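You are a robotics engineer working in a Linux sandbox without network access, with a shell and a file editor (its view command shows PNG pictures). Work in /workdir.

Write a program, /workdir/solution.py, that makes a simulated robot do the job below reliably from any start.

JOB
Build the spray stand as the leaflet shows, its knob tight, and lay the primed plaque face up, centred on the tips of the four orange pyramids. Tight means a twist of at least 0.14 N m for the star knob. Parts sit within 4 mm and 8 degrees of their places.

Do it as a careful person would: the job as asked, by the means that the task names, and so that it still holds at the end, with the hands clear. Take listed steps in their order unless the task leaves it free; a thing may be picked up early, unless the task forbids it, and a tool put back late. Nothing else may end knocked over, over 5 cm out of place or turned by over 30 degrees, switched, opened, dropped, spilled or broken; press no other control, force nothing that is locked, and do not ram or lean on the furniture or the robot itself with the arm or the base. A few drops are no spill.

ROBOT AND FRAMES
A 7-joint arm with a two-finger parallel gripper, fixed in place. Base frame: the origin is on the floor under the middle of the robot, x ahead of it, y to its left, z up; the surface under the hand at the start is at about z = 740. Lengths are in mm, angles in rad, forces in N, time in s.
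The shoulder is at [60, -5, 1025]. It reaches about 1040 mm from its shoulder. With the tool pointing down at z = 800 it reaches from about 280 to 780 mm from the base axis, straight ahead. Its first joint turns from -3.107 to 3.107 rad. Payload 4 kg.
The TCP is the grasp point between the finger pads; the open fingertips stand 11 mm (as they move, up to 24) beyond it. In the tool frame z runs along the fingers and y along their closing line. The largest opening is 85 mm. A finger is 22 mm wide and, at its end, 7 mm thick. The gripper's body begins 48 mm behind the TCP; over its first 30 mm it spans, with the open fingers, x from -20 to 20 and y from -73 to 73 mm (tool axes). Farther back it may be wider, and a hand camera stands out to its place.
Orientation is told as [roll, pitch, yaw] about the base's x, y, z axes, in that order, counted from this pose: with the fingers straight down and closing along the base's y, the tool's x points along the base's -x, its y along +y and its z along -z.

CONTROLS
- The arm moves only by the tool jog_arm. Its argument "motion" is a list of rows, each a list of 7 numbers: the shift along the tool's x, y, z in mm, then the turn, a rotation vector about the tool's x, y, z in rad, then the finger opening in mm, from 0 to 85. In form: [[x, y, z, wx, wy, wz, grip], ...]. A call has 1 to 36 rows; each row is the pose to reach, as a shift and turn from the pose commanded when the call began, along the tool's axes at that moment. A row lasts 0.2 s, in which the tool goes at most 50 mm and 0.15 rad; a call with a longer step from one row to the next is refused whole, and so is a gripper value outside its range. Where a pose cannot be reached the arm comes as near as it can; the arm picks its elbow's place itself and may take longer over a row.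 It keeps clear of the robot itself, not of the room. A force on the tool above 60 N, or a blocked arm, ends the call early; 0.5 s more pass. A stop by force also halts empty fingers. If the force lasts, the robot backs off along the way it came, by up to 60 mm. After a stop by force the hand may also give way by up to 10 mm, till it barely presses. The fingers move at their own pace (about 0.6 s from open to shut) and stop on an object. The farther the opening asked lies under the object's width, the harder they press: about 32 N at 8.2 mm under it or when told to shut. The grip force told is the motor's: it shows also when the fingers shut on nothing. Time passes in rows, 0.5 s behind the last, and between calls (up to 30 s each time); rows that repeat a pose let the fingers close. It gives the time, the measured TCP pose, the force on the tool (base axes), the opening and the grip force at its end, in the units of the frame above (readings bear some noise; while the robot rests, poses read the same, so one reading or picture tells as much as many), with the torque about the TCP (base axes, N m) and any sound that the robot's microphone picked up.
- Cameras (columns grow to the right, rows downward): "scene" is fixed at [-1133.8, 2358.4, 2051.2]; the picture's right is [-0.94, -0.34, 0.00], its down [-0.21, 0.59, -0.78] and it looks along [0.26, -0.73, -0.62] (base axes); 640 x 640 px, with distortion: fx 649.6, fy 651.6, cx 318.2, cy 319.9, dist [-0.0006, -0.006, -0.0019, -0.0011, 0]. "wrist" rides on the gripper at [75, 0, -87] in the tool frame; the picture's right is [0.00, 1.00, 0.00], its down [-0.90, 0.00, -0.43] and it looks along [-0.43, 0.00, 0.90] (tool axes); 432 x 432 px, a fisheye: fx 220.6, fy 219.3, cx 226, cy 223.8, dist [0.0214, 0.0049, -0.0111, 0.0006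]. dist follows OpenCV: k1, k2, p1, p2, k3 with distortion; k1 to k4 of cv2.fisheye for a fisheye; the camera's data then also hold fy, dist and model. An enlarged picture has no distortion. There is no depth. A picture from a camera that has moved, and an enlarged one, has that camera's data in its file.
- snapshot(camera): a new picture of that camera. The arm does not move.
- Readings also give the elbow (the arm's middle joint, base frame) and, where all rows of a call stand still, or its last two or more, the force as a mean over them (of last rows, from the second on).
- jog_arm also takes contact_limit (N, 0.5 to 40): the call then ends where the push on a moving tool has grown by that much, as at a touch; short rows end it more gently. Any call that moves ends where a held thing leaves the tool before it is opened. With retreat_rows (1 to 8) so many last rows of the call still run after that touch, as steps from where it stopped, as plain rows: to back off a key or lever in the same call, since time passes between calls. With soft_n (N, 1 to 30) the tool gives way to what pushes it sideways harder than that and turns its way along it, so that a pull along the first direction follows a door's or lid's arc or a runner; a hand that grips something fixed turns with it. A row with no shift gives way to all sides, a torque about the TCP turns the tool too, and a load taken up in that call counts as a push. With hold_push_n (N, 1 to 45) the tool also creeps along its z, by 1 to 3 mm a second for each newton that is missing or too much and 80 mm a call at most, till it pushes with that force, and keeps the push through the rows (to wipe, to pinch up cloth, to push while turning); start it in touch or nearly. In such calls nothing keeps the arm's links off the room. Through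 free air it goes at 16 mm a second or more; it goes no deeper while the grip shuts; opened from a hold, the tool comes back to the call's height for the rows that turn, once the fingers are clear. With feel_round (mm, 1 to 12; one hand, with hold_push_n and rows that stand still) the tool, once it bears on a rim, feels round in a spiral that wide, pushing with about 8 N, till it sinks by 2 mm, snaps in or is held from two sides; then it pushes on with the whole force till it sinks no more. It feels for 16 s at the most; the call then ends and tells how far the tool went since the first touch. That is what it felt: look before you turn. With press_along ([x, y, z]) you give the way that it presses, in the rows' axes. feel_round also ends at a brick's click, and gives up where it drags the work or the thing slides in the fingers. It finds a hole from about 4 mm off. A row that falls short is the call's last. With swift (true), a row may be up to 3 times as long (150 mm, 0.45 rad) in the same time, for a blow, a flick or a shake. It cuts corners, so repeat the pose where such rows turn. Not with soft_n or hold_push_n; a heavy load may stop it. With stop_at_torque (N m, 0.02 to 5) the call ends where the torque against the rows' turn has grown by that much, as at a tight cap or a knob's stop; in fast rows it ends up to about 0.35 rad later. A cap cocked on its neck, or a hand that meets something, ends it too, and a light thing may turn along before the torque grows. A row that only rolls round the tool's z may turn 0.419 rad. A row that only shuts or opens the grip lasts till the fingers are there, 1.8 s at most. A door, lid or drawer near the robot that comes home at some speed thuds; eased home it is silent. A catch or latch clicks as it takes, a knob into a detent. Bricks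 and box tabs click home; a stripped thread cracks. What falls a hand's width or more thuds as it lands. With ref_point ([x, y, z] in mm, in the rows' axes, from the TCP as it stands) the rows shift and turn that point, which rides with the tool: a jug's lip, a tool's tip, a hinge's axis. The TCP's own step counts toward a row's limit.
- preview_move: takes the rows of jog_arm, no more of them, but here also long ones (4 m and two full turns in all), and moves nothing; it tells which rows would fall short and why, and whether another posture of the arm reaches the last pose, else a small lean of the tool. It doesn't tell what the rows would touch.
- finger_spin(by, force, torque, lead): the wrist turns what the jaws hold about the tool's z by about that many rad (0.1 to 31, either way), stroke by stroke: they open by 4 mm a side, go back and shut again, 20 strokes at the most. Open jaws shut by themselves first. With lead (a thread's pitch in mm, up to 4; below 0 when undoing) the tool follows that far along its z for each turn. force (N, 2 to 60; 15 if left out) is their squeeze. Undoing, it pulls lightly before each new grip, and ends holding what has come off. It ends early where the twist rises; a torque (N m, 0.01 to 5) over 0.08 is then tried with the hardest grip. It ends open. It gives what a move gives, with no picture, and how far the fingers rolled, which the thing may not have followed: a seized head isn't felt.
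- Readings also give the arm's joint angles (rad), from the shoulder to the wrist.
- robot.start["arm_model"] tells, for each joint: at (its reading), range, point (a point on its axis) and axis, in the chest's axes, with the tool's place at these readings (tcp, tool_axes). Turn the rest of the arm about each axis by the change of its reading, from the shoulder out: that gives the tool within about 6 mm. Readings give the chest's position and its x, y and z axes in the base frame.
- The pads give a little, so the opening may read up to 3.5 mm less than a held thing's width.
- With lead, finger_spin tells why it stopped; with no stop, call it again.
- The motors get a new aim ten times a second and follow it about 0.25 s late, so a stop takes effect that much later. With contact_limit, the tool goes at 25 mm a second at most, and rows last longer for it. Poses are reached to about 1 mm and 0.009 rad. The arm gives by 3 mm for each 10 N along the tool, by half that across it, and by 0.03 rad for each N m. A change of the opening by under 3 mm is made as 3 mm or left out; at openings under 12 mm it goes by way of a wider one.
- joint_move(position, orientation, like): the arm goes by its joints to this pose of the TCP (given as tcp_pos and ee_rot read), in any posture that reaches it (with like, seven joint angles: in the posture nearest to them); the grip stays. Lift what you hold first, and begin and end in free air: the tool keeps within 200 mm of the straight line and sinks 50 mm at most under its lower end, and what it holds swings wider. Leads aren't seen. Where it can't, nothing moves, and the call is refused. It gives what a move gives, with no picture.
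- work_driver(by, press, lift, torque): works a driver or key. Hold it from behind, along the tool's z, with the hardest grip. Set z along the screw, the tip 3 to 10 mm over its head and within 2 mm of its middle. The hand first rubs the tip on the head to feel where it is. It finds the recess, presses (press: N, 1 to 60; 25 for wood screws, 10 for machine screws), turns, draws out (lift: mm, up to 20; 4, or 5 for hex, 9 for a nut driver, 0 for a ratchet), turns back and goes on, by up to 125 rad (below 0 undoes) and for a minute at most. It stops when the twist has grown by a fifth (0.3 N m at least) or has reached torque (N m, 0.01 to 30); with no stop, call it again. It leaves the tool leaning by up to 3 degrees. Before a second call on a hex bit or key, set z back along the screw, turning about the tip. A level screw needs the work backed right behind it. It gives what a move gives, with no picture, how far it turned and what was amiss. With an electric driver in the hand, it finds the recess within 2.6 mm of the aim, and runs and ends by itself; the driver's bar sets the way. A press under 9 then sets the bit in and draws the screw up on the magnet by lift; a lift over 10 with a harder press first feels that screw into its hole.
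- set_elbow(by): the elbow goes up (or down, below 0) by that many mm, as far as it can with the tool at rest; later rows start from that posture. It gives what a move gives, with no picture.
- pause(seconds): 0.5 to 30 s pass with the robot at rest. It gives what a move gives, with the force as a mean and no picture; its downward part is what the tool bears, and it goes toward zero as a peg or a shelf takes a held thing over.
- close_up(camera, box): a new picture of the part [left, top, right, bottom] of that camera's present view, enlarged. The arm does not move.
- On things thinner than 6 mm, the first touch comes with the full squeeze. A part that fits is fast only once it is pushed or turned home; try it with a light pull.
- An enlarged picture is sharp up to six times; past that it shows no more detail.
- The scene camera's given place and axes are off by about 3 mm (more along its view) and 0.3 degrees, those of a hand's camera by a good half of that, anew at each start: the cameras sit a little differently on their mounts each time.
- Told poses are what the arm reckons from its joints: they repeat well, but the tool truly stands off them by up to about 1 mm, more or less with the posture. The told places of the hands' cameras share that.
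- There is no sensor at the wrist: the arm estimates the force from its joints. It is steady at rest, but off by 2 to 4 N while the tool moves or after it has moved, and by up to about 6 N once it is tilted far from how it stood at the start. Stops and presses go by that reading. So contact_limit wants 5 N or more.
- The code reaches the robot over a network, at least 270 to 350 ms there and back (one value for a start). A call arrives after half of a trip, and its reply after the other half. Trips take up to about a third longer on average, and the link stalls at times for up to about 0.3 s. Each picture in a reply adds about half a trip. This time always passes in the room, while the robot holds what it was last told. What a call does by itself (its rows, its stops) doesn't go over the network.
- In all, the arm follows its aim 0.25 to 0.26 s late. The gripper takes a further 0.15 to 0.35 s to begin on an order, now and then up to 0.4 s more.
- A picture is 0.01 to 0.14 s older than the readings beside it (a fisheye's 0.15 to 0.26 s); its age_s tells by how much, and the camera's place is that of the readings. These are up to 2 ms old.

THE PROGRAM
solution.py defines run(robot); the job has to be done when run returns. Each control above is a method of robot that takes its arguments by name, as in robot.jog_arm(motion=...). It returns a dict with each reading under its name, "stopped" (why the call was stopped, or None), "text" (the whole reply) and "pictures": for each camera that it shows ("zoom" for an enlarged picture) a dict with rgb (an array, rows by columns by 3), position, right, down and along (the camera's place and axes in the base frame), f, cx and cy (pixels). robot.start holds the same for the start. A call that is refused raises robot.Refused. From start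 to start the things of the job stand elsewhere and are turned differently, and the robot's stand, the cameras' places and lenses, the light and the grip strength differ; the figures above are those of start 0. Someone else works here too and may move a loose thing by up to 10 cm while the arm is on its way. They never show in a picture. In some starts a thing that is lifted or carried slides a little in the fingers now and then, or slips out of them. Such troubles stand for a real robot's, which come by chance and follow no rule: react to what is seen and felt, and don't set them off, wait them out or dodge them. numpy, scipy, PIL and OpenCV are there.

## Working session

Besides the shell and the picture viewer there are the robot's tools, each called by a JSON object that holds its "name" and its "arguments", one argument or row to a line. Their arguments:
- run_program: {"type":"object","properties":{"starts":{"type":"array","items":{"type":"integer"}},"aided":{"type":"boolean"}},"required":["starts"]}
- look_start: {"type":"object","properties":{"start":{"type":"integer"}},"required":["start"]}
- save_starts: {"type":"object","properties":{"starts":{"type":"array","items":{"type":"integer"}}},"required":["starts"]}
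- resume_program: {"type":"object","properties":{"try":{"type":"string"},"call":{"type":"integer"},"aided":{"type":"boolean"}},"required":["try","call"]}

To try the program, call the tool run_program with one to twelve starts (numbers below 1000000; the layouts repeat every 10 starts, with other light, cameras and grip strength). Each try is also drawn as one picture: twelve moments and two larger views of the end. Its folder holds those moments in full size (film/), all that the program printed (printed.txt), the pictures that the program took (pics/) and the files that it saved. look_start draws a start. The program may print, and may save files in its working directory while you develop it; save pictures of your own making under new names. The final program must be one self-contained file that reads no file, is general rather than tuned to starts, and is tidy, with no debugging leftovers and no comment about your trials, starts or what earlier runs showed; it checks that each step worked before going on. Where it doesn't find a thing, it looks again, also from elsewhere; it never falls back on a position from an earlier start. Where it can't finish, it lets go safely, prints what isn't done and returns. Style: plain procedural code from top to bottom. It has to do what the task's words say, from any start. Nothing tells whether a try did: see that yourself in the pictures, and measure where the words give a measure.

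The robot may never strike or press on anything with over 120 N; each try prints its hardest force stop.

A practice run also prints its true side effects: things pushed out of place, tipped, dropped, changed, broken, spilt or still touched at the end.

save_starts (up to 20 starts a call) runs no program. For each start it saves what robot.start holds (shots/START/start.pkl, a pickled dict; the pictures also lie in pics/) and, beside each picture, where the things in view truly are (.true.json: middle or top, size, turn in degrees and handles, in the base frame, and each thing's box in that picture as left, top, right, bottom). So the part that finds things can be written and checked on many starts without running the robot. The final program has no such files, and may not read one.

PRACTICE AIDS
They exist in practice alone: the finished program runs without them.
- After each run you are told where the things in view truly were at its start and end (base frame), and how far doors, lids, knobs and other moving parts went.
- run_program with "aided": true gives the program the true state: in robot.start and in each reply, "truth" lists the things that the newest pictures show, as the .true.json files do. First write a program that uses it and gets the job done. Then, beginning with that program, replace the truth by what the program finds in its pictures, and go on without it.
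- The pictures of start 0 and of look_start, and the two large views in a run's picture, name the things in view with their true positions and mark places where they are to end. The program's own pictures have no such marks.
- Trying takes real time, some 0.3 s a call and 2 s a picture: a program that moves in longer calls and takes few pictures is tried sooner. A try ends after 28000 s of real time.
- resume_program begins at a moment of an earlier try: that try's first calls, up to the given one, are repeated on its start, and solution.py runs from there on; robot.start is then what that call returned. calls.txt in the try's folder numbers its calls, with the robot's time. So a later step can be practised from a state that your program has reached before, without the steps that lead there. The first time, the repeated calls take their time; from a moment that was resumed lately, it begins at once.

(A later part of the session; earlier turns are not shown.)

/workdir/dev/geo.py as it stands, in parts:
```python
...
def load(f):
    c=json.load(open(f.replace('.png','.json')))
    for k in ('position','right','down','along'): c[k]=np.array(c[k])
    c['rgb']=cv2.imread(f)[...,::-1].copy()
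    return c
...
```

View /workdir/pics/a.png

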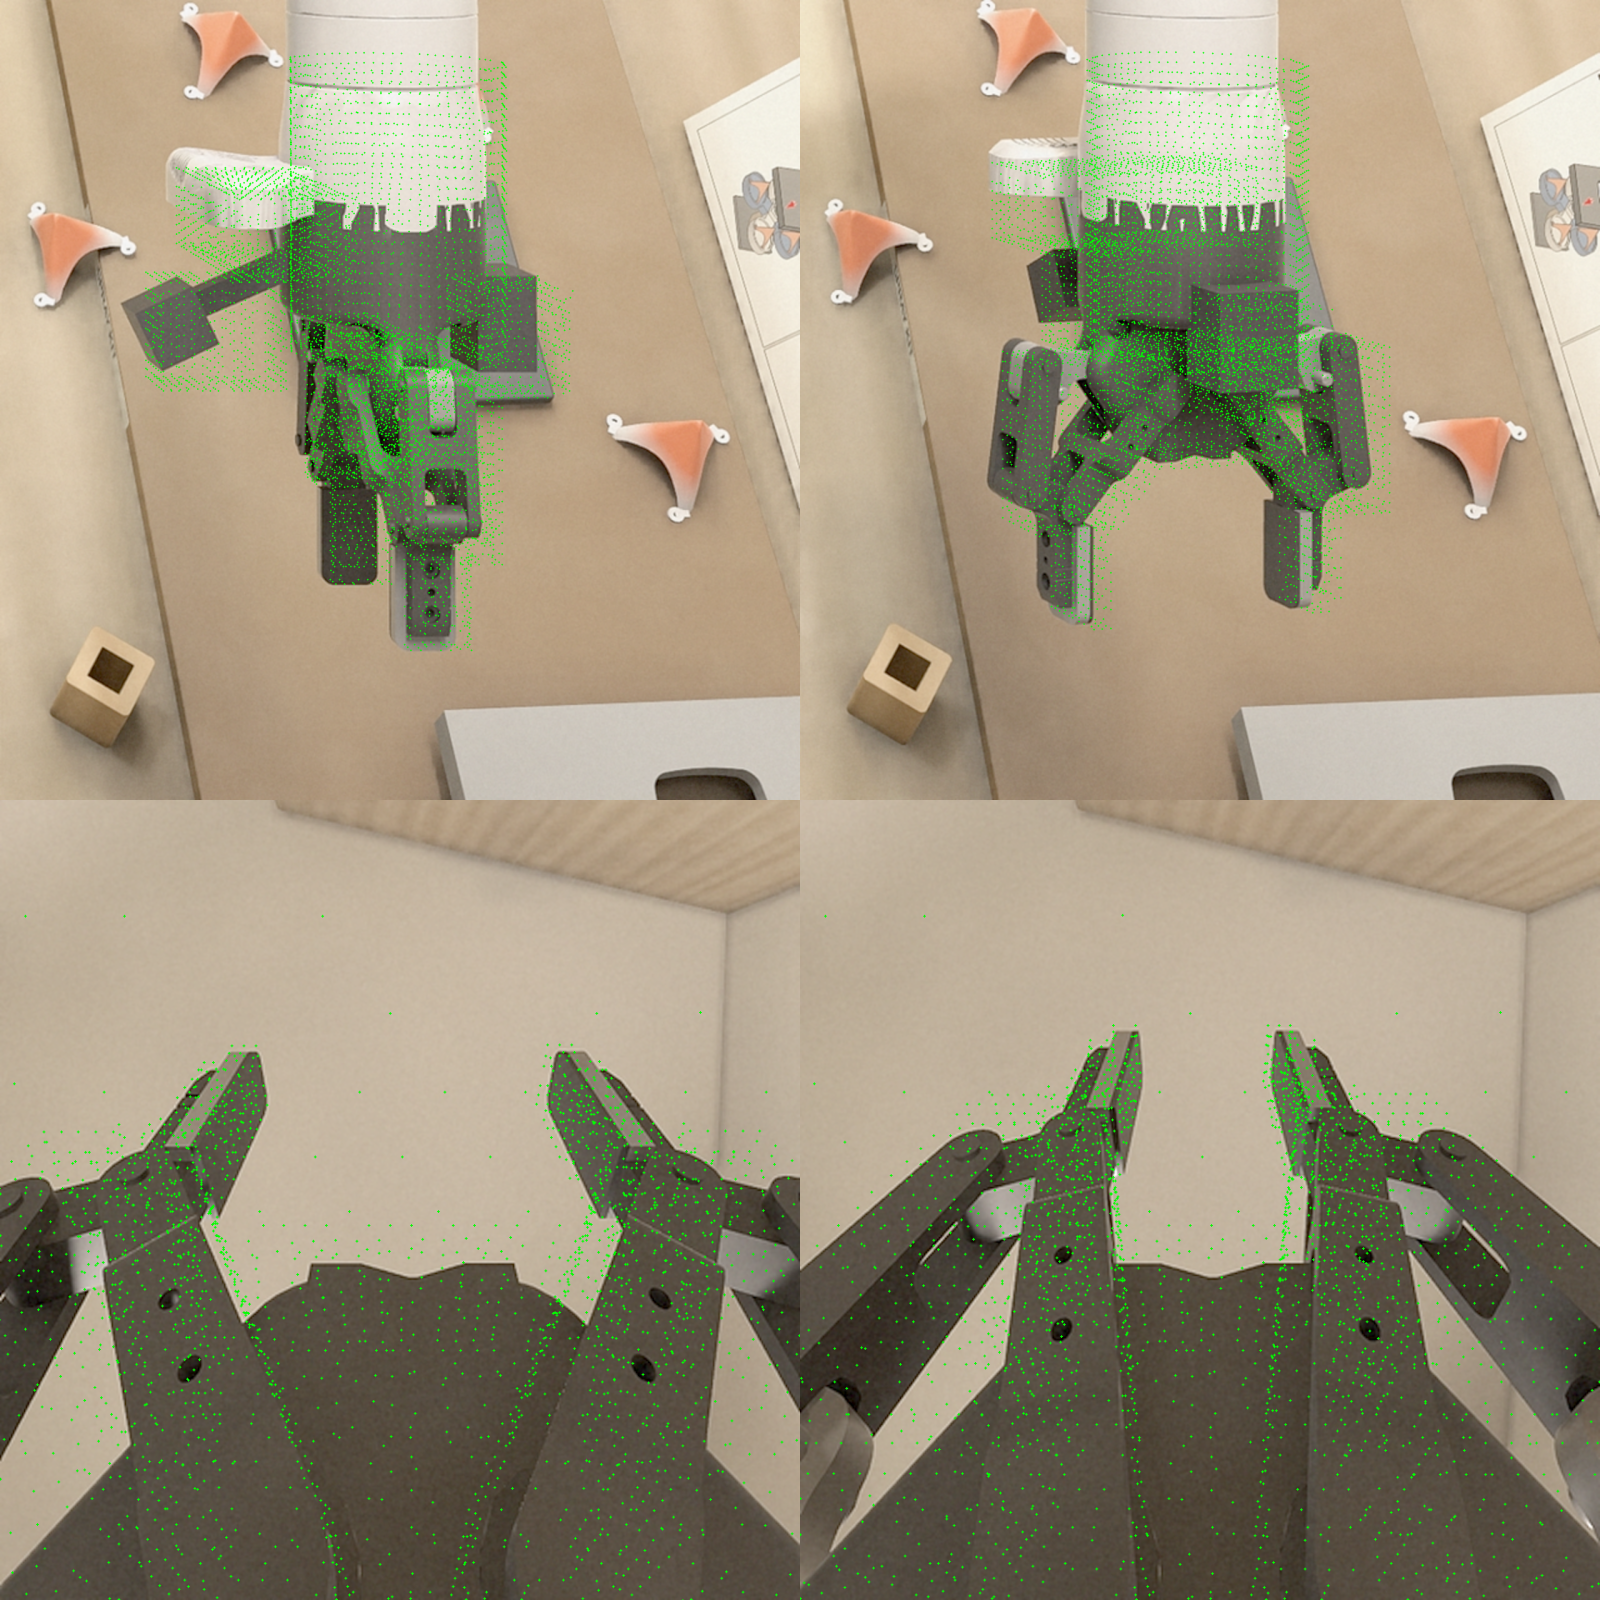

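```bash
cd /workdir; ls; ls dev src runs; cat src/a_shapes.py
```

```text
dev
pics
runs
shots
solution.py
src
start0
dev:
base.py
geo.py
mont.py
ov.py

runs:
002_start9
003_start1
004_start1
005_start1
006_start1
007_start1
008_start1
009_start1
010_start9

src:
a_shapes.py
"""Build the spray stand as its leaflet shows and lay the primed plaque on it.

The parts are found with the hand's camera: by colour from high up, then by
fitting their edges to two enlarged pictures. Every part is measured again in
the fingers before it is set down, and once more where it ends.
Lengths are in mm, angles in rad, poses are 4 x 4 matrices in the base frame.
"""
import cv2
import numpy as np
from scipy.spatial import ConvexHull, cKDTree
from scipy.spatial.transform import Rotation

PI = np.pi
DEG = PI / 180
UP = np.array([0.0, 0.0, 1.0])
RANDOM = np.random.default_rng(1)


class Trouble(Exception):
    """A step did not work."""


# ---------------------------------------------------------------- poses

def shift(x, y, z):
    T = np.eye(4)
    T[:3, 3] = x, y, z
    return T


def turn(x, y, z):
    T = np.eye(4)
    T[:3, :3] = Rotation.from_rotvec([x, y, z]).as_matrix()
    return T


def apply(T, points):
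    return points @ T[:3, :3].T + T[:3, 3]


def inverse(T):
    back = np.eye(4)
    back[:3, :3] = T[:3, :3].T
    back[:3, 3] = -T[:3, :3].T @ T[:3, 3]
    return back


def rotvec(T):
    return Rotation.from_matrix(T[:3, :3]).as_rotvec()


def length(v):
    return np.linalg.norm(v, axis=-1)


def unit(v):
    return v / (length(v)[..., None] + 1e-12)


def tilt_of(T):
    return np.arccos(np.clip(T[2, 2], -1, 1))


def yaw_of(T):
    return np.arctan2(T[1, 0] - T[0, 1], T[0, 0] + T[1, 1])


def level(T):
    return shift(*T[:3, 3]) @ turn(0, 0, yaw_of(T))


def wrap(angle):
    return (angle + PI) % (2 * PI) - PI


DOWN = turn(PI, 0, 0)


# ---------------------------------------------------------------- shapes
# A shape has convex solids (for what hides what), points on its skin (for
# keeping clear) and points on its edges (for fitting it to pictures). An edge
# row holds: place, direction, the normals of both faces, and 1 if the edge is
# a rounded one that shows only as an outline.

def circle(radius, count=48, x=0.0, y=0.0):
    a = np.arange(count) * 2 * PI / count
    return np.stack([x + radius * np.cos(a), y + radius * np.sin(a)], 1)


def rectangle(x, y, radius=0.0):
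    signs = np.array([[1, 1], [-1, 1], [-1, -1], [1, -1]])
    if not radius:
        return signs * np.array([x, y]) / 2
    a = (np.arange(4)[:, None] + np.linspace(0, 1, 4)) * PI / 2
    arcs = radius * np.stack([np.cos(a), np.sin(a)], 2)
    return (signs[:, None] * (np.array([x, y]) / 2 - radius) + arcs).reshape(-1, 2)


def at_height(outline, z):
    return np.column_stack([outline, np.full(len(outline), z)])


def prism(outline, low, high):
    return np.vstack([at_height(outline, low), at_height(outline, high)])


def block(x0, x1, y0, y1, z0, z1):
    return prism(np.array([[x0, y0], [x1, y0], [x1, y1], [x0, y1]], float), z0, z1)


def edge(a, b, face1, face2, step, rounded=0):
    a, b = np.asarray(a, float), np.asarray(b, float)
    count = max(1, int(round(length(b - a) / step)))
    along = (np.arange(count)[:, None] + 0.5) / count
    rest = np.hstack([unit(b - a), face1, face2, rounded])
    return np.hstack([a + along * (b - a), np.tile(rest, (count, 1))])


def side_normals(outline):
    d = unit(np.roll(outline, -1, 0) - outline)
    return np.column_stack([d[:, 1], -d[:, 0], np.zeros(len(d))])


def rim(outline, z, up, step, hole=False):
    """The edge round a face that looks up (1) or down (-1), or round a hole in it."""
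    points, sides = at_height(outline, z), side_normals(outline)
    return np.vstack([edge(a, b, up * UP, up * UP if hole else side, step)
                      for a, b, side in zip(points, np.roll(points, -1, 0), sides)])


def uprights(outline, low, high, step, rounded=1):
    sides = side_normals(outline)
    return np.vstack([edge([*p, low], [*p, high], n1, n2, step, rounded)
                      for p, n1, n2 in zip(outline, np.roll(sides, 1, 0), sides)])


def moved_edges(T, edges):
    turned = [edges[:, i:i + 3] @ T[:3, :3].T for i in (3, 6, 9)]
    return np.hstack([apply(T, edges[:, :3]), *turned, edges[:, 12:]])


def skin_of(hull, step):
    rows = []
    for corners, plane in zip(hull.points[hull.simplices], hull.equations):
        sides = length(np.roll(corners, 1, 0) - np.roll(corners, -1, 0))
        a, b, c = np.roll(corners, -np.argmin(sides), 0)
        for s in np.linspace(0, 1, int(sides.max() / step) + 2):
            across = np.linspace(0, 1, int(s * sides.min() / step) + 2)[:, None]
            points = a + s * (b - a + across * (c - b))
            rows.append(np.hstack([points, np.tile(plane[:3], (len(points), 1))]))
    return np.vstack(rows)


def make_shape(solids, edges=(), folds=1, step=3.0):
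    hulls = [ConvexHull(corners) for corners in solids]
    skin = np.vstack([skin_of(hull, step) for hull in hulls])
    skin = skin[np.unique(np.floor(skin[:, :3] / step), axis=0, return_index=True)[1]]
    corners = np.vstack(solids)
    middle = np.average([s.mean(0) for s in solids], 0, [h.volume for h in hulls])
    return {"solids": [np.unique(h.equations.round(4), axis=0) for h in hulls],
            "skin": skin[:, :3], "normals": skin[:, 3:], "corners": corners,
            "middle": middle, "radius": length(corners - middle).max(),
            "edges": np.vstack(edges) if len(edges) else None,
            "twins": [turn(0, 0, 2 * PI * k / folds) for k in range(folds)]}


BOARD = np.array([840.0, 320.0, 15.0])
PLATE, POST_TOP, STUD_TOP = 10.0, 90.5, 105.0
COLUMN, ARM, BOSS, KNOB, PYRAMID, PLAQUE = 50.0, 20.0, 32.0, 18.0, 47.0, 19.0
DISH_REACH, DISH_FLOOR, BATTEN, PITCH = 80.0, 15.0, 20.0, 1.25


def board_shape():
    outline = rectangle(*BOARD[:2])
    return make_shape([prism(outline, -BOARD[2], 0)], [rim(outline, 0, 1, 12)], 2, 40)


def foot_shape():
    plate = rectangle(130, 130, 2)
    slant = turn(0, 0, PI / 4)[:2, :2]
    post, top = rectangle(16, 16) @ slant, rectangle(13.6, 13.6) @ slant
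    return make_shape(
        [prism(plate, 0, PLATE), prism(post, PLATE, POST_TOP), prism(circle(3.6, 8), POST_TOP, STUD_TOP)],
        [rim(plate, PLATE, 1, 4), rim(top, POST_TOP, 1, 1.2, True), rim(circle(3, 20), STUD_TOP, 1, 1, True),
         uprights(post, 30, POST_TOP - 3, 4)], 4)


def column_shape():
    outline, hole, half = rectangle(34, 34, 3), rectangle(17.6, 17.6), COLUMN / 2
    edges = [uprights(outline, -half, half, 3)]
    for up in (1, -1):
        edges += [rim(outline, up * half, up, 2.5), rim(hole, up * half, up, 2.5, True)]
    shape = make_shape([prism(outline, -half, half)], edges, 4)
    shape["twins"] += [twin @ DOWN for twin in shape["twins"]]
    return shape


def arm_shape(boss):
    outer, neck = 42.5, 17.0
    a = np.linspace(-1, 1, 44) * (PI - np.arcsin(neck / outer))
    end = np.stack([DISH_REACH + outer * np.cos(a), outer * np.sin(a)], 1)
    outline = np.vstack([end, -end])
    top, bottom = rim(outline, ARM, 1, 3), rim(outline, 0, -1, 5)
    edges = [e[np.abs(e[:, 0]) > 19] for e in (top, bottom)]
    solids = []
    for s in (1, -1):
        edges.append(rim(circle(38.25, 48, s * DISH_REACH), ARM, 1, 3, True))
        solids += [prism(circle(outer, 20, s * DISH_REACH), 0, DISH_FLOOR),
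                   block(s * 18, s * 42, -neck, neck, 0, ARM)]
    if boss:
        square = rectangle(34, 34, 3)
        solids.append(prism(square, ARM / 2, BOSS))
        edges += [rim(square, BOSS, 1, 2), rim(rectangle(17.6, 17.6), BOSS, 1, 2, True)]
    else:
        solids.append(block(-18, 18, -neck, neck, 0, ARM / 2))
        edges.append(rim(rectangle(17.8, 17.8), ARM / 2, 1, 2, True))
        edges += [edge([x, -neck, ARM], [x, neck, ARM], UP, UP, 2) for x in (-18, 18)]
    shape = make_shape(solids, edges, 2)
    shape["skin"] = np.vstack([shape["skin"], top[:, :3]])
    shape["normals"] = np.vstack([shape["normals"], top[:, 6:9]])
    return shape


def knob_shape():
    a = np.arange(48) * 2 * PI / 48
    lobes = circle(1) * (16.6 + 1.5 * np.cos(6 * a))[:, None]
    shoulder = rim(lobes, 14.5, 1, 3)
    shoulder[:, 12] = 1
    shoulder = shoulder[length(shoulder[:, :2]) > 17]
    return make_shape([prism(circle(16.6, 18), 0, KNOB)],
                      [rim(circle(16.1), KNOB, 1, 3, True), rim(lobes, 0, -1, 3), shoulder,
                       uprights(lobes, 1, 14, 3), rim(circle(4.2, 12), 0, -1, 3, True)], 6)


def pyramid_shape():
    """Three legs; one ridge runs along x. The faces are cut out in arches."""
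    toe = np.array([[28.9, -4.2], [30.3, -1.8], [30.3, 1.8], [28.9, 4.2]])
    thirds = [turn(0, 0, 2 * PI * k / 3) for k in range(3)]
    base = np.vstack([apply(T, at_height(toe, 0.5)) for T in thirds])
    tip = base * [0.03, 0.03, 0] + [0, 0, PYRAMID]
    faces = unit(np.cross(np.roll(base, -1, 0) - base, tip - base))
    edges = [edge(b + 0.08 * (t - b), t, n1, n2, 2.2, 1)
             for b, t, n1, n2 in zip(base, tip, np.roll(faces, 1, 0), faces)]
    s = np.linspace(-0.92, 0.92, 21)[:, None]
    foot_line = (base[3] + base[4]) / 2 + s * (base[4] - base[3]) / 2
    arch = foot_line + (0.365 * (1 - s ** 2)) * ((tip[3] + tip[4]) / 2 - (base[3] + base[4]) / 2)
    leg = [edge(a, b, faces[3], faces[3], 3) for a, b in zip(arch, arch[1:])]
    ring = [circle(r, n, 31.6, -6.0) for r, n in ((4.0, 18), (1.5, 8))]
    rings = np.vstack([rim(r, 2.0, 1, 2, True) for r in ring])
    leg.append(rings[rings[:, 1] < -3.5])
    edges += [moved_edges(T, np.vstack(leg)) for T in thirds]
    feet = [apply(T, prism(ring[0][::3], 0, 1.5)) for T in thirds]
    shape = make_shape([np.vstack([base, tip])] + feet, edges, 3)
    shape["middle"] = np.array([0, 0, 24.0])
    return shape


WINDOW_MIDDLE, STRIP = 29.5, 32.5


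def plaque_shape():
    outline = rectangle(146, 178)
    quarter = np.array([[40.5, 0], [40.2, 9], [39.3, 17], [37.6, 23], [33.5, 26.9], [26, 28.6], [13, 29.8]])
    half = np.vstack([quarter, [[0, 30.2]], quarter[:0:-1] * [-1, 1]])
    window = np.vstack([half, -half]) + [0, WINDOW_MIDDLE]
    solids = [block(-73, 73, -89, 0, 0, PLAQUE), block(-73, 73, 59, 89, 0, PLAQUE),
              block(-73, -40, 0, 59, 0, PLAQUE), block(40, 73, 0, 59, 0, PLAQUE)]
    shape = make_shape(solids, [rim(outline, PLAQUE, 1, 4), rim(outline, 0, -1, 8),
                                rim(window, PLAQUE, 1, 2.5, True)])
    shape["middle"] = np.array([0, 0, PLAQUE / 2])
    return shape


SHAPES = {"board": board_shape(), "foot": foot_shape(), "column": column_shape(),
          "blue arm": arm_shape(False), "white arm": arm_shape(True), "knob": knob_shape(),
          "pyramid": pyramid_shape(), "plaque": plaque_shape()}
HANDS = {}


def fingertip(gap):
    """How far the fingertips stand beyond the TCP at this opening."""
    return 11 + np.sqrt(57.15 ** 2 - (gap / 2 - 5.2) ** 2) - np.sqrt(57.15 ** 2 - 37.3 ** 2)


def hand_shape(gap):
    """The gripper and the wrist with all that stands out from them, in the tool frame."""
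    gap = int(round(gap))
    if gap not in HANDS:
        y, z = gap / 2, fingertip(gap)
        side = [block(-11, 11, y, y + 7, z - 38, z), block(-8, 8, y + 6, y + 14, z - 42, z - 4),
                np.vstack([block(-18, 18, y + 1, y + 13, z - 52, z - 39), block(-20, 20, 6, 20, -84, -76)]),
                np.vstack([block(-14, 14, y + 6, y + 31, z - 52, z - 37),
                           block(-14, 14, 20, 0.55 * y + 50, z - 100, z - 88)])]
        body = [block(-18, 18, -30, 30, -92, -49), prism(circle(40, 12), -300, -88),
                block(-60, -25, -18, 18, -114, -73)]
        shape = make_shape(side + [s * [1, -1, 1] for s in side] + body, step=4.0)
        cameras = make_shape([block(45, 92, -14, 14, -116, -76), block(30, 72, -47, 47, -152, -122)], step=4.0)
        shape["skin"] = np.vstack([shape["skin"][shape["skin"][:, 2] > -200], cameras["skin"]])
        HANDS[gap] = shape
    return HANDS[gap]
```

```bash
cd /workdir; cat dev/base.py; echo ------; cat dev/geo.py; echo -----; cat dev/mont.py; echo -----; cat dev/ov.py; echo ----; cat solution.py | head -150
```

```text
import numpy as np, cv2, pickle
from scipy.spatial.transform import Rotation as Rot
R0=np.diag([-1.,1,-1])
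S={}
def Rrpy(r,p,y): return Rot.from_euler('xyz',[r,p,y]).as_matrix()@R0
def pose(r): return np.array(r['tcp_pos'],float), Rrpy(*r['ee_rot'])
def goto(robot,p,R,grip=None,step=45,rstep=0.14,**kw):
    if grip is not None: S['grip']=grip
    p0,Ra=pose(S['r'])
    d=Ra.T@(np.array(p,float)-p0); w=Rot.from_matrix(Ra.T@R).as_rotvec()
    n=int(max(1,np.ceil(np.linalg.norm(d)/step),np.ceil(np.linalg.norm(w)/rstep)))
    rows=[[*map(float,d*k/n),*map(float,w*k/n),S['grip']] for k in range(1,n+1)]
    S['r']=robot.jog_arm(motion=rows,**kw)
    return S['r']
def fish(cam,P):
    d=np.atleast_2d(np.array(P,float))-cam['position']
    x,y,z=d@cam['right'],d@cam['down'],d@cam['along']
    r=np.hypot(x,y)+1e-9; th=np.arctan2(r,z); k=cam['dist']
    td=th*(1+k[0]*th**2+k[1]*th**4+k[2]*th**6+k[3]*th**8)
    return np.stack([cam['cx']+cam['f']*td*x/r,cam['cy']+cam['fy']*td*y/r],1)
LENS=dict(f=220.6,fy=219.3,cx=226.,cy=223.8,dist=[0.0214,0.0049,-0.0111,0.0006])
def camnow():
    p,R=pose(S['r'])
    return dict(position=p+R@[75,0,-87],right=R@[0,1,0],down=R@[-0.9025,0,-0.4307],along=R@[-0.4307,0,0.9025],**LENS)
def zoom_at(robot,P,mm):
    cam=camnow(); u,v=fish(cam,P)[0]; half=max(36,220*mm/np.linalg.norm(cam['position']-P))
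    b=[max(0,int(u-half)),max(0,int(v-half)),min(432,int(u+half)),min(432,int(v+half))]
    return robot.close_up(camera='wrist',box=b)
def view(robot,P,dist,yaw,tilt,mm):
    # camera looks at P; tilt: angle of the camera's axis from straight down
    R=Rot.from_euler('z',yaw).as_matrix()@Rrpy(0,0.445-tilt,0)
    al=R@[-0.4307,0,0.9025]
    p=np.array(P,float)-al*dist-R@[75,0,-87]
    r=goto(robot,p,R)
    print(np.round(p),r['tcp_pos'],r['ee_rot'],r['joint angles'],r['stopped'])
    return zoom_at(robot,P,mm)
def say(tag):
    r=S['r']; print(tag,r['clock'],r['tcp_pos'],r['ee_rot'],'F',r['wrist_force'],'M',r['moment'],'gap',r['finger_gap'],r['finger_force'],r['stopped'],[l for l in r['text'].split('\n') if not l.startswith(('clock','tcp_pos','ee_rot','wrist_f','moment','finger_','joint','elbow','chest'))])
def Rh(head,tilt=0):
    # head: direction of the tool's x; tilt>0: fingers point toward head
    return Rot.from_euler('z',head).as_matrix()@Rot.from_euler('y',-tilt).as_matrix()@np.diag([1.,-1,-1])
def grip(robot,g):
    S['grip']=g; S['r']=robot.jog_arm(motion=[[0,0,0,0,0,0,g]]*2); say('grip')
def fine(robot,p,R,n=2):
    goto(robot,p,R); say('go')
    for i in range(n): goto(robot,p,R); say('  fine')
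def inhand(robot,P=(0,0,20),mm=50):
    p,R=pose(S['r']); return zoom_at(robot,p+R@np.array(P,float),mm)
------
import numpy as np, cv2, json
def load(f):
    c=json.load(open(f.replace('.png','.json')))
    for k in ('position','right','down','along'): c[k]=np.array(c[k])
    c['rgb']=cv2.imread(f)[...,::-1].copy()
    return c
def ray(c,u,v):
    return c['along']+c['right']*(u-c['cx'])/c['f']+c['down']*(v-c['cy'])/c['f']
def onz(c,u,v,z):
    d=ray(c,u,v); return c['position']+d*(z-c['position'][2])/d[2]
def onplane(c,u,v,ax,val):
    d=ray(c,u,v); return c['position']+d*(val-c['position'][ax])/d[ax]
def tri(obs):
    A=np.zeros((3,3)); b=np.zeros(3)
    for c,u,v in obs:
        d=ray(c,u,v); d/=np.linalg.norm(d); M=np.eye(3)-np.outer(d,d); A+=M; b+=M@c['position']
    return np.linalg.solve(A,b)
-----
import cv2,numpy as np,glob,sys,os
def mont(fs,out,cols=4,size=432,flip=False,label=True):
    ims=[]
    for f in fs:
        im=cv2.imread(f) if isinstance(f,str) else f
        if flip: im=im[::-1,::-1]
        h,w=im.shape[:2]; s=size/max(h,w)
        im=cv2.resize(im,None,fx=s,fy=s,interpolation=cv2.INTER_CUBIC if s>1 else cv2.INTER_AREA)
        c=np.zeros((size,size,3),np.uint8); c[:im.shape[0],:im.shape[1]]=im[:size,:size]
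        if label and isinstance(f,str): cv2.putText(c,os.path.basename(f)[:-4],(3,14),0,0.5,(0,255,255),1)
        ims.append(c)
    while len(ims)%cols: ims.append(np.zeros((size,size,3),np.uint8))
    cv2.imwrite(out,np.vstack([np.hstack(ims[i:i+cols]) for i in range(0,len(ims),cols)]))
if __name__=='__main__':
    mont(sys.argv[4:],sys.argv[1],int(sys.argv[2]),int(sys.argv[3]))
-----
import sys; sys.path.insert(0,'/workdir/dev')
from geo import *
from mont import mont
exec(open('/workdir/src/a_shapes.py').read())
def pj(c,P):
    d=P-c['position']; z=d@c['along']
    return np.stack([c['cx']+c['f']*(d@c['right'])/z,c['cy']+c['f']*(d@c['down'])/z],1)
def tool(p,rpy): return shift(*p)@np.block([[Rotation.from_euler('xyz',rpy).as_matrix()@np.diag([-1.,1,-1]),np.zeros((3,1))],[np.zeros((1,3)),np.ones((1,1))]])
def drawsolids(c,T,shape,k=2):
    im=cv2.resize(c['rgb'][...,::-1],None,fx=k,fy=k,interpolation=cv2.INTER_CUBIC)
    im=(255*(im/255.)**0.6).astype(np.uint8)
    P=apply(T,shape['skin']); P=P[(P-c['position'])@c['along']>10]
    m=np.zeros(im.shape[:2],np.uint8)
    for u,v in (pj(c,P)+.5)*k-.5:
        if abs(u)<5000 and abs(v)<5000: cv2.circle(im,(int(u),int(v)),1,(0,255,0),-1)
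    return im
if __name__=='__main__':
    L=lambda n: load(f'runs/010_start9/pics/{n:03d}_zoom.png')
    ims=[drawsolids(L(4),tool([100.1,-599.4,1150.4],[-0.957,-0.003,-0.829]),hand_shape(85)),drawsolids(L(7),tool([100.7,-600.5,1148.6],[-0.314,-0.906,-2.005]),hand_shape(85))]
    T=tool([100.6,-600.1,1148.8],[-0.312,-0.904,-2.005])
    ims+=[drawsolids(L(11),T,hand_shape(85)),drawsolids(L(18),T,hand_shape(42))]
    mont(ims,'pics/a.png',2,800)
    for k,s in SHAPES.items(): print(k,len(s['edges']),len(s['skin']),s['middle'].round(1),s['radius'].round())
    print(len(hand_shape(42)['skin']))
----
import numpy as np, cv2, pickle
from scipy.spatial.transform import Rotation as Rot
R0=np.diag([-1.,1,-1])
S={}
def Rrpy(r,p,y): return Rot.from_euler('xyz',[r,p,y]).as_matrix()@R0
def pose(r): return np.array(r['tcp_pos'],float), Rrpy(*r['ee_rot'])
def goto(robot,p,R,grip=None,step=45,rstep=0.14,**kw):
    if grip is not None: S['grip']=grip
    p0,Ra=pose(S['r'])
    d=Ra.T@(np.array(p,float)-p0); w=Rot.from_matrix(Ra.T@R).as_rotvec()
    n=int(max(1,np.ceil(np.linalg.norm(d)/step),np.ceil(np.linalg.norm(w)/rstep)))
    rows=[[*map(float,d*k/n),*map(float,w*k/n),S['grip']] for k in range(1,n+1)]
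    S['r']=robot.jog_arm(motion=rows,**kw)
    return S['r']
def fish(cam,P):
    d=np.atleast_2d(np.array(P,float))-cam['position']
    x,y,z=d@cam['right'],d@cam['down'],d@cam['along']
    r=np.hypot(x,y)+1e-9; th=np.arctan2(r,z); k=cam['dist']
    td=th*(1+k[0]*th**2+k[1]*th**4+k[2]*th**6+k[3]*th**8)
    return np.stack([cam['cx']+cam['f']*td*x/r,cam['cy']+cam['fy']*td*y/r],1)
LENS=dict(f=220.6,fy=219.3,cx=226.,cy=223.8,dist=[0.0214,0.0049,-0.0111,0.0006])
def camnow():
    p,R=pose(S['r'])
    return dict(position=p+R@[75,0,-87],right=R@[0,1,0],down=R@[-0.9025,0,-0.4307],along=R@[-0.4307,0,0.9025],**LENS)
def zoom_at(robot,P,mm):
    cam=camnow(); u,v=fish(cam,P)[0]; half=max(36,220*mm/np.linalg.norm(cam['position']-P))
    b=[max(0,int(u-half)),max(0,int(v-half)),min(432,int(u+half)),min(432,int(v+half))]
    return robot.close_up(camera='wrist',box=b)
def view(robot,P,dist,yaw,tilt,mm):
    # camera looks at P; tilt: angle of the camera's axis from straight down
    R=Rot.from_euler('z',yaw).as_matrix()@Rrpy(0,0.445-tilt,0)
    al=R@[-0.4307,0,0.9025]
    p=np.array(P,float)-al*dist-R@[75,0,-87]
    r=goto(robot,p,R)
    print(np.round(p),r['tcp_pos'],r['ee_rot'],r['joint angles'],r['stopped'])
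    return zoom_at(robot,P,mm)
def say(tag):
    r=S['r']; print(tag,r['clock'],r['tcp_pos'],r['ee_rot'],'F',r['wrist_force'],'M',r['moment'],'gap',r['finger_gap'],r['finger_force'],r['stopped'],[l for l in r['text'].split('\n') if not l.startswith(('clock','tcp_pos','ee_rot','wrist_f','moment','finger_','joint','elbow','chest'))])
def Rh(head,tilt=0):
    # head: direction of the tool's x; tilt>0: fingers point toward head
    return Rot.from_euler('z',head).as_matrix()@Rot.from_euler('y',-tilt).as_matrix()@np.diag([1.,-1,-1])
def grip(robot,g):
    S['grip']=g; S['r']=robot.jog_arm(motion=[[0,0,0,0,0,0,g]]*2); say('grip')
def fine(robot,p,R,n=2):
    goto(robot,p,R); say('go')
    for i in range(n): goto(robot,p,R); say('  fine')
def inhand(robot,P=(0,0,20),mm=50):
    p,R=pose(S['r']); return zoom_at(robot,p+R@np.array(P,float),mm)
def scene_zoom(robot,half=28):
    c=robot.start['pictures']['scene']; p,R=pose(S['r']); d=p-R[:,2]*70-c['position']
    u=c['cx']+c['f']*(d@c['right'])/(d@c['along']); v=c['cy']+c['f']*(d@c['down'])/(d@c['along'])
    robot.close_up(camera='scene',box=[u-53,v-53,u+53,v+53])
def run(robot):
    S['r']=robot.start; S['grip']=85
    pi=np.pi; d=np.radians
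    c=robot.start['pictures']['scene']; print(c['position'],c['along'])
    S['r']=r=robot.joint_move(position=[100,-550,1150],orientation=[0,0,np.pi/2],like=[-1.5,0.5,0,1.4,0,1.2,0.])
    z=-np.array(c['down']); 
    R=np.stack([-c['right'],np.cross(-z,-c['right']),-z],1)
    for a in (0,pi/2):
        Rr=R@Rot.from_euler('z',a).as_matrix()
        goto(robot,[100,-600,1150],Rr); say('a'); scene_zoom(robot)
    goto(robot,[250,-300,950],Rh(d(-45)))
    for g in (85,60,42,20):
        grip(robot,g); robot.snapshot(camera='wrist'); inhand(robot,(0,0,0),70)
```

```bash
cd /workdir; for r in 003_start1 004_start1 005_start1 006_start1 007_start1 008_start1 009_start1; do echo $r $(ls runs/$r) $(ls runs/$r/pics | grep -c png); done; ls runs/005_start1/pics | head -60; cat shots/1/pics/*wrist*.true.json | head -c 3000; ls shots/1 shots/1/pics
```

```text
003_start1 calls.txt film film.png pics printed.txt solution.py 13
004_start1 calls.txt film film.png pics printed.txt solution.py 12
005_start1 calls.txt film film.png pics printed.txt solution.py 27
006_start1 calls.txt film film.png pics printed.txt solution.py 25
007_start1 calls.txt film film.png pics printed.txt solution.py 10
008_start1 calls.txt film film.png pics printed.txt solution.py 17
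009_start1 calls.txt film film.png pics printed.txt solution.py 17
000_scene.json
000_scene.png
000_wrist.json
000_wrist.png
002_zoom.json
002_zoom.png
003_zoom.json
003_zoom.png
005_zoom.json
005_zoom.png
006_zoom.json
006_zoom.png
012_zoom.json
012_zoom.png
013_zoom.json
013_zoom.png
016_zoom.json
016_zoom.png
017_zoom.json
017_zoom.png
019_zoom.json
019_zoom.png
020_zoom.json
020_zoom.png
022_zoom.json
022_zoom.png
024_zoom.json
024_zoom.png
025_zoom.json
025_zoom.png
028_zoom.json
028_zoom.png
029_zoom.json
029_zoom.png
030_zoom.json
030_zoom.png
032_zoom.json
032_zoom.png
035_zoom.json
035_zoom.png
039_zoom.json
039_zoom.png
040_zoom.json
040_zoom.png
042_zoom.json
042_zoom.png
045_zoom.json
045_zoom.png
046_zoom.json
046_zoom.png
048_zoom.json
048_zoom.png
051_zoom.json
051_zoom.png
{"time_s": 0.0, "things": [{"name": "square column", "centre": [416.0, -354.0, 765.0], "size": [34.0, 34.0, 50.0], "yaw": -171.0, "tilt": 0, "foot_top_z": [740.0, 790.0], "box": [52, 97, 94, 132]}, {"name": "blue cross arm", "centre": [627.0, 205.0, 765.0], "size": [243.0, 83.0, 20.0], "yaw": 0.0, "tilt": 0, "foot_top_z": [755.0, 775.0], "box": [335, 156, 394, 275]}, {"name": "white cross arm", "centre": [627.0, 320.0, 771.0], "size": [243.0, 83.0, 32.0], "yaw": 0.0, "tilt": 0, "foot_top_z": [755.0, 787.0], "box": [376, 162, 429, 271]}, {"name": "orange pyramid", "centre": [552.0, 108.0, 778.0], "size": [60.0, 63.0, 47.0], "yaw": 120.0, "tilt": 0, "foot_top_z": [755.0, 802.0], "box": [315, 170, 346, 204]}, {"name": "orange pyramid", "centre": [512.0, -47.0, 778.0], "size": [60.0, 63.0, 47.0], "yaw": -174.0, "tilt": 0, "foot_top_z": [755.0, 802.0], "box": [227, 137, 266, 173]}, {"name": "orange pyramid", "centre": [709.0, -222.0, 778.0], "size": [60.0, 63.0, 47.0], "yaw": 15.0, "tilt": 0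, "foot_top_z": [755.0, 802.0], "box": [138, 243, 168, 268]}, {"name": "orange pyramid", "centre": [747.0, -63.0, 778.0], "size": [60.0, 63.0, 47.0], "yaw": -157.0, "tilt": 0, "foot_top_z": [755.0, 802.0], "box": [222, 259, 253, 288]}, {"name": "primed plaque", "centre": [672.0, -360.0, 784.0], "size": [146.0, 178.0, 19.0], "yaw": -90.0, "tilt": 0, "foot_top_z": [775.0, 794.0], "box": [49, 201, 127, 284]}, {"name": "star knob", "centre": [436.0, -277.0, 749.0], "size": [36.0, 34.0, 18.0], "yaw": 95.0, "tilt": 0, "foot_top_z": [740.0, 758.0], "box": [101, 108, 124, 131]}, {"name": "stand foot", "centre": [627.0, -50.0, 807.0], "size": [130.0, 130.0, 105.0], "yaw": -90.0, "tilt": 0, "foot_top_z": [755.0, 860.0], "box": [204, 185, 281, 252]}, {"name": "spray kit board", "centre": [627.0, -50.0, 757.0], "size": [840.0, 320.0, 35.0], "yaw": -90.0, "tilt": 0, "foot_top_z": [740.0, 775.0], "box": [36, 150, 433, 271]}, {"name": "spray stand leaflet", "centre": [928.0, -61.0, 873.0], "size": [420.0, 193.0, 265.0], "yaw": -89.0, "tilt": 0, "foot_top_z": [740.0, 1005.0], "box": [133, 291, 328, 370]}]}shots/1:
pics
start.pkl

shots/1/pics:
000_scene.json
000_scene.png
000_scene.true.json
000_wrist.json
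000_wrist.png
000_wrist.true.json
```

View /workdir/start0/pics/000_wrist.png

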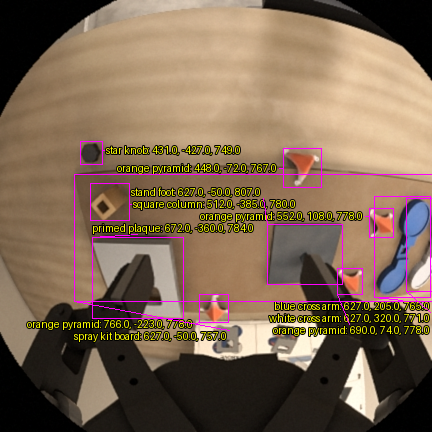

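```bash
cd /workdir; python3 dev/mont.py pics/a.png 6 300 $(ls runs/005_start1/pics/*zoom.png | head -24); cat runs/005_start1/pics/002_zoom.json; cat runs/005_start1/pics/000_wrist.json; python3 - <<'E'
import pickle
s=pickle.load(open('shots/1/start.pkl','rb'))
print(s.keys()); print(s['arm_model']); print({k:v for k,v in s['pictures']['wrist'].items() if k!='rgb'})
E
```

```text
{"position": [630.9, -150.4, 1016.5], "right": [-0.0025, 1.0, 0.0003], "down": [0.5451, 0.0011, 0.8384], "along": [0.8383, 0.0022, -0.5451], "f": 1225.3, "cx": 406.8, "cy": 447.5, "age_s": 0.22}{"position": [463.0, -78.0, 1121.6], "right": [-0.0002, 1.0, -0.0012], "down": [0.9027, 0.0006, 0.4302], "along": [0.4302, -0.001, -0.9027], "f": 220.6, "cx": 226.0, "cy": 223.8, "fy": 219.3, "dist": [0.0214, 0.0049, -0.0111, 0.0006], "model": "fisheye", "age_s": 0.223}dict_keys(['stopped', 'text', 'clock', 'tcp_pos', 'ee_rot', 'wrist_force', 'moment', 'finger_gap', 'finger_force', 'joint angles', 'elbow', 'chest position', 'chest axes', 'pictures', 'arm_model'])
{'at': [0.28362, 0.48817, 0.73827, 1.36223, -0.32533, 1.41302, -2.69514], 'range': [[-3.05433, 3.05433], [-2.19911, 2.19911], [-3.05433, 3.05433], [0.03491, 2.53073], [-3.05433, 3.05433], [-2.04204, 2.04204], [-3.05433, 3.05433]], 'point': [[60.0, 0.0, -128.4], [61.5, -5.2, 0.0], [158.0, 16.3, 185.8], [255.1, 49.5, 369.6], [443.1, -33.7, 335.0], [537.5, -78.7, 318.4], [537.7, -78.6, 150.9]], 'axis': [[0.0, 0.0, 1.0], [-0.2798, 0.9601, 0.0], [-0.4503, -0.1312, -0.8832], [0.3637, 0.8764, -0.3156], [-0.891, 0.4262, 0.1566], [0.4315, 0.9021, 0.0], [-0.0005, 0.0002, 1.0]], 'slides': [False, False, False, False, False, False, False], 'tcp': [537.8, -78.6, 8.9], 'tool_axes': [[-1.0, -0.0003, -0.0005], [-0.0003, 1.0, -0.0002], [0.0005, -0.0002, -1.0]]}
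{'position': array([ 463. ,  -78. , 1121.6]), 'right': array([-2.0e-04,  1.0e+00, -1.2e-03]), 'down': array([9.027e-01, 6.000e-04, 4.302e-01]), 'along': array([ 0.4302, -0.001 , -0.9027]), 'f': 220.6, 'cx': 226.0, 'cy': 223.8, 'fy': 219.3, 'dist': array([ 0.0214,  0.0049, -0.0111,  0.0006]), 'model': 'fisheye', 'age_s': 0.223}
```

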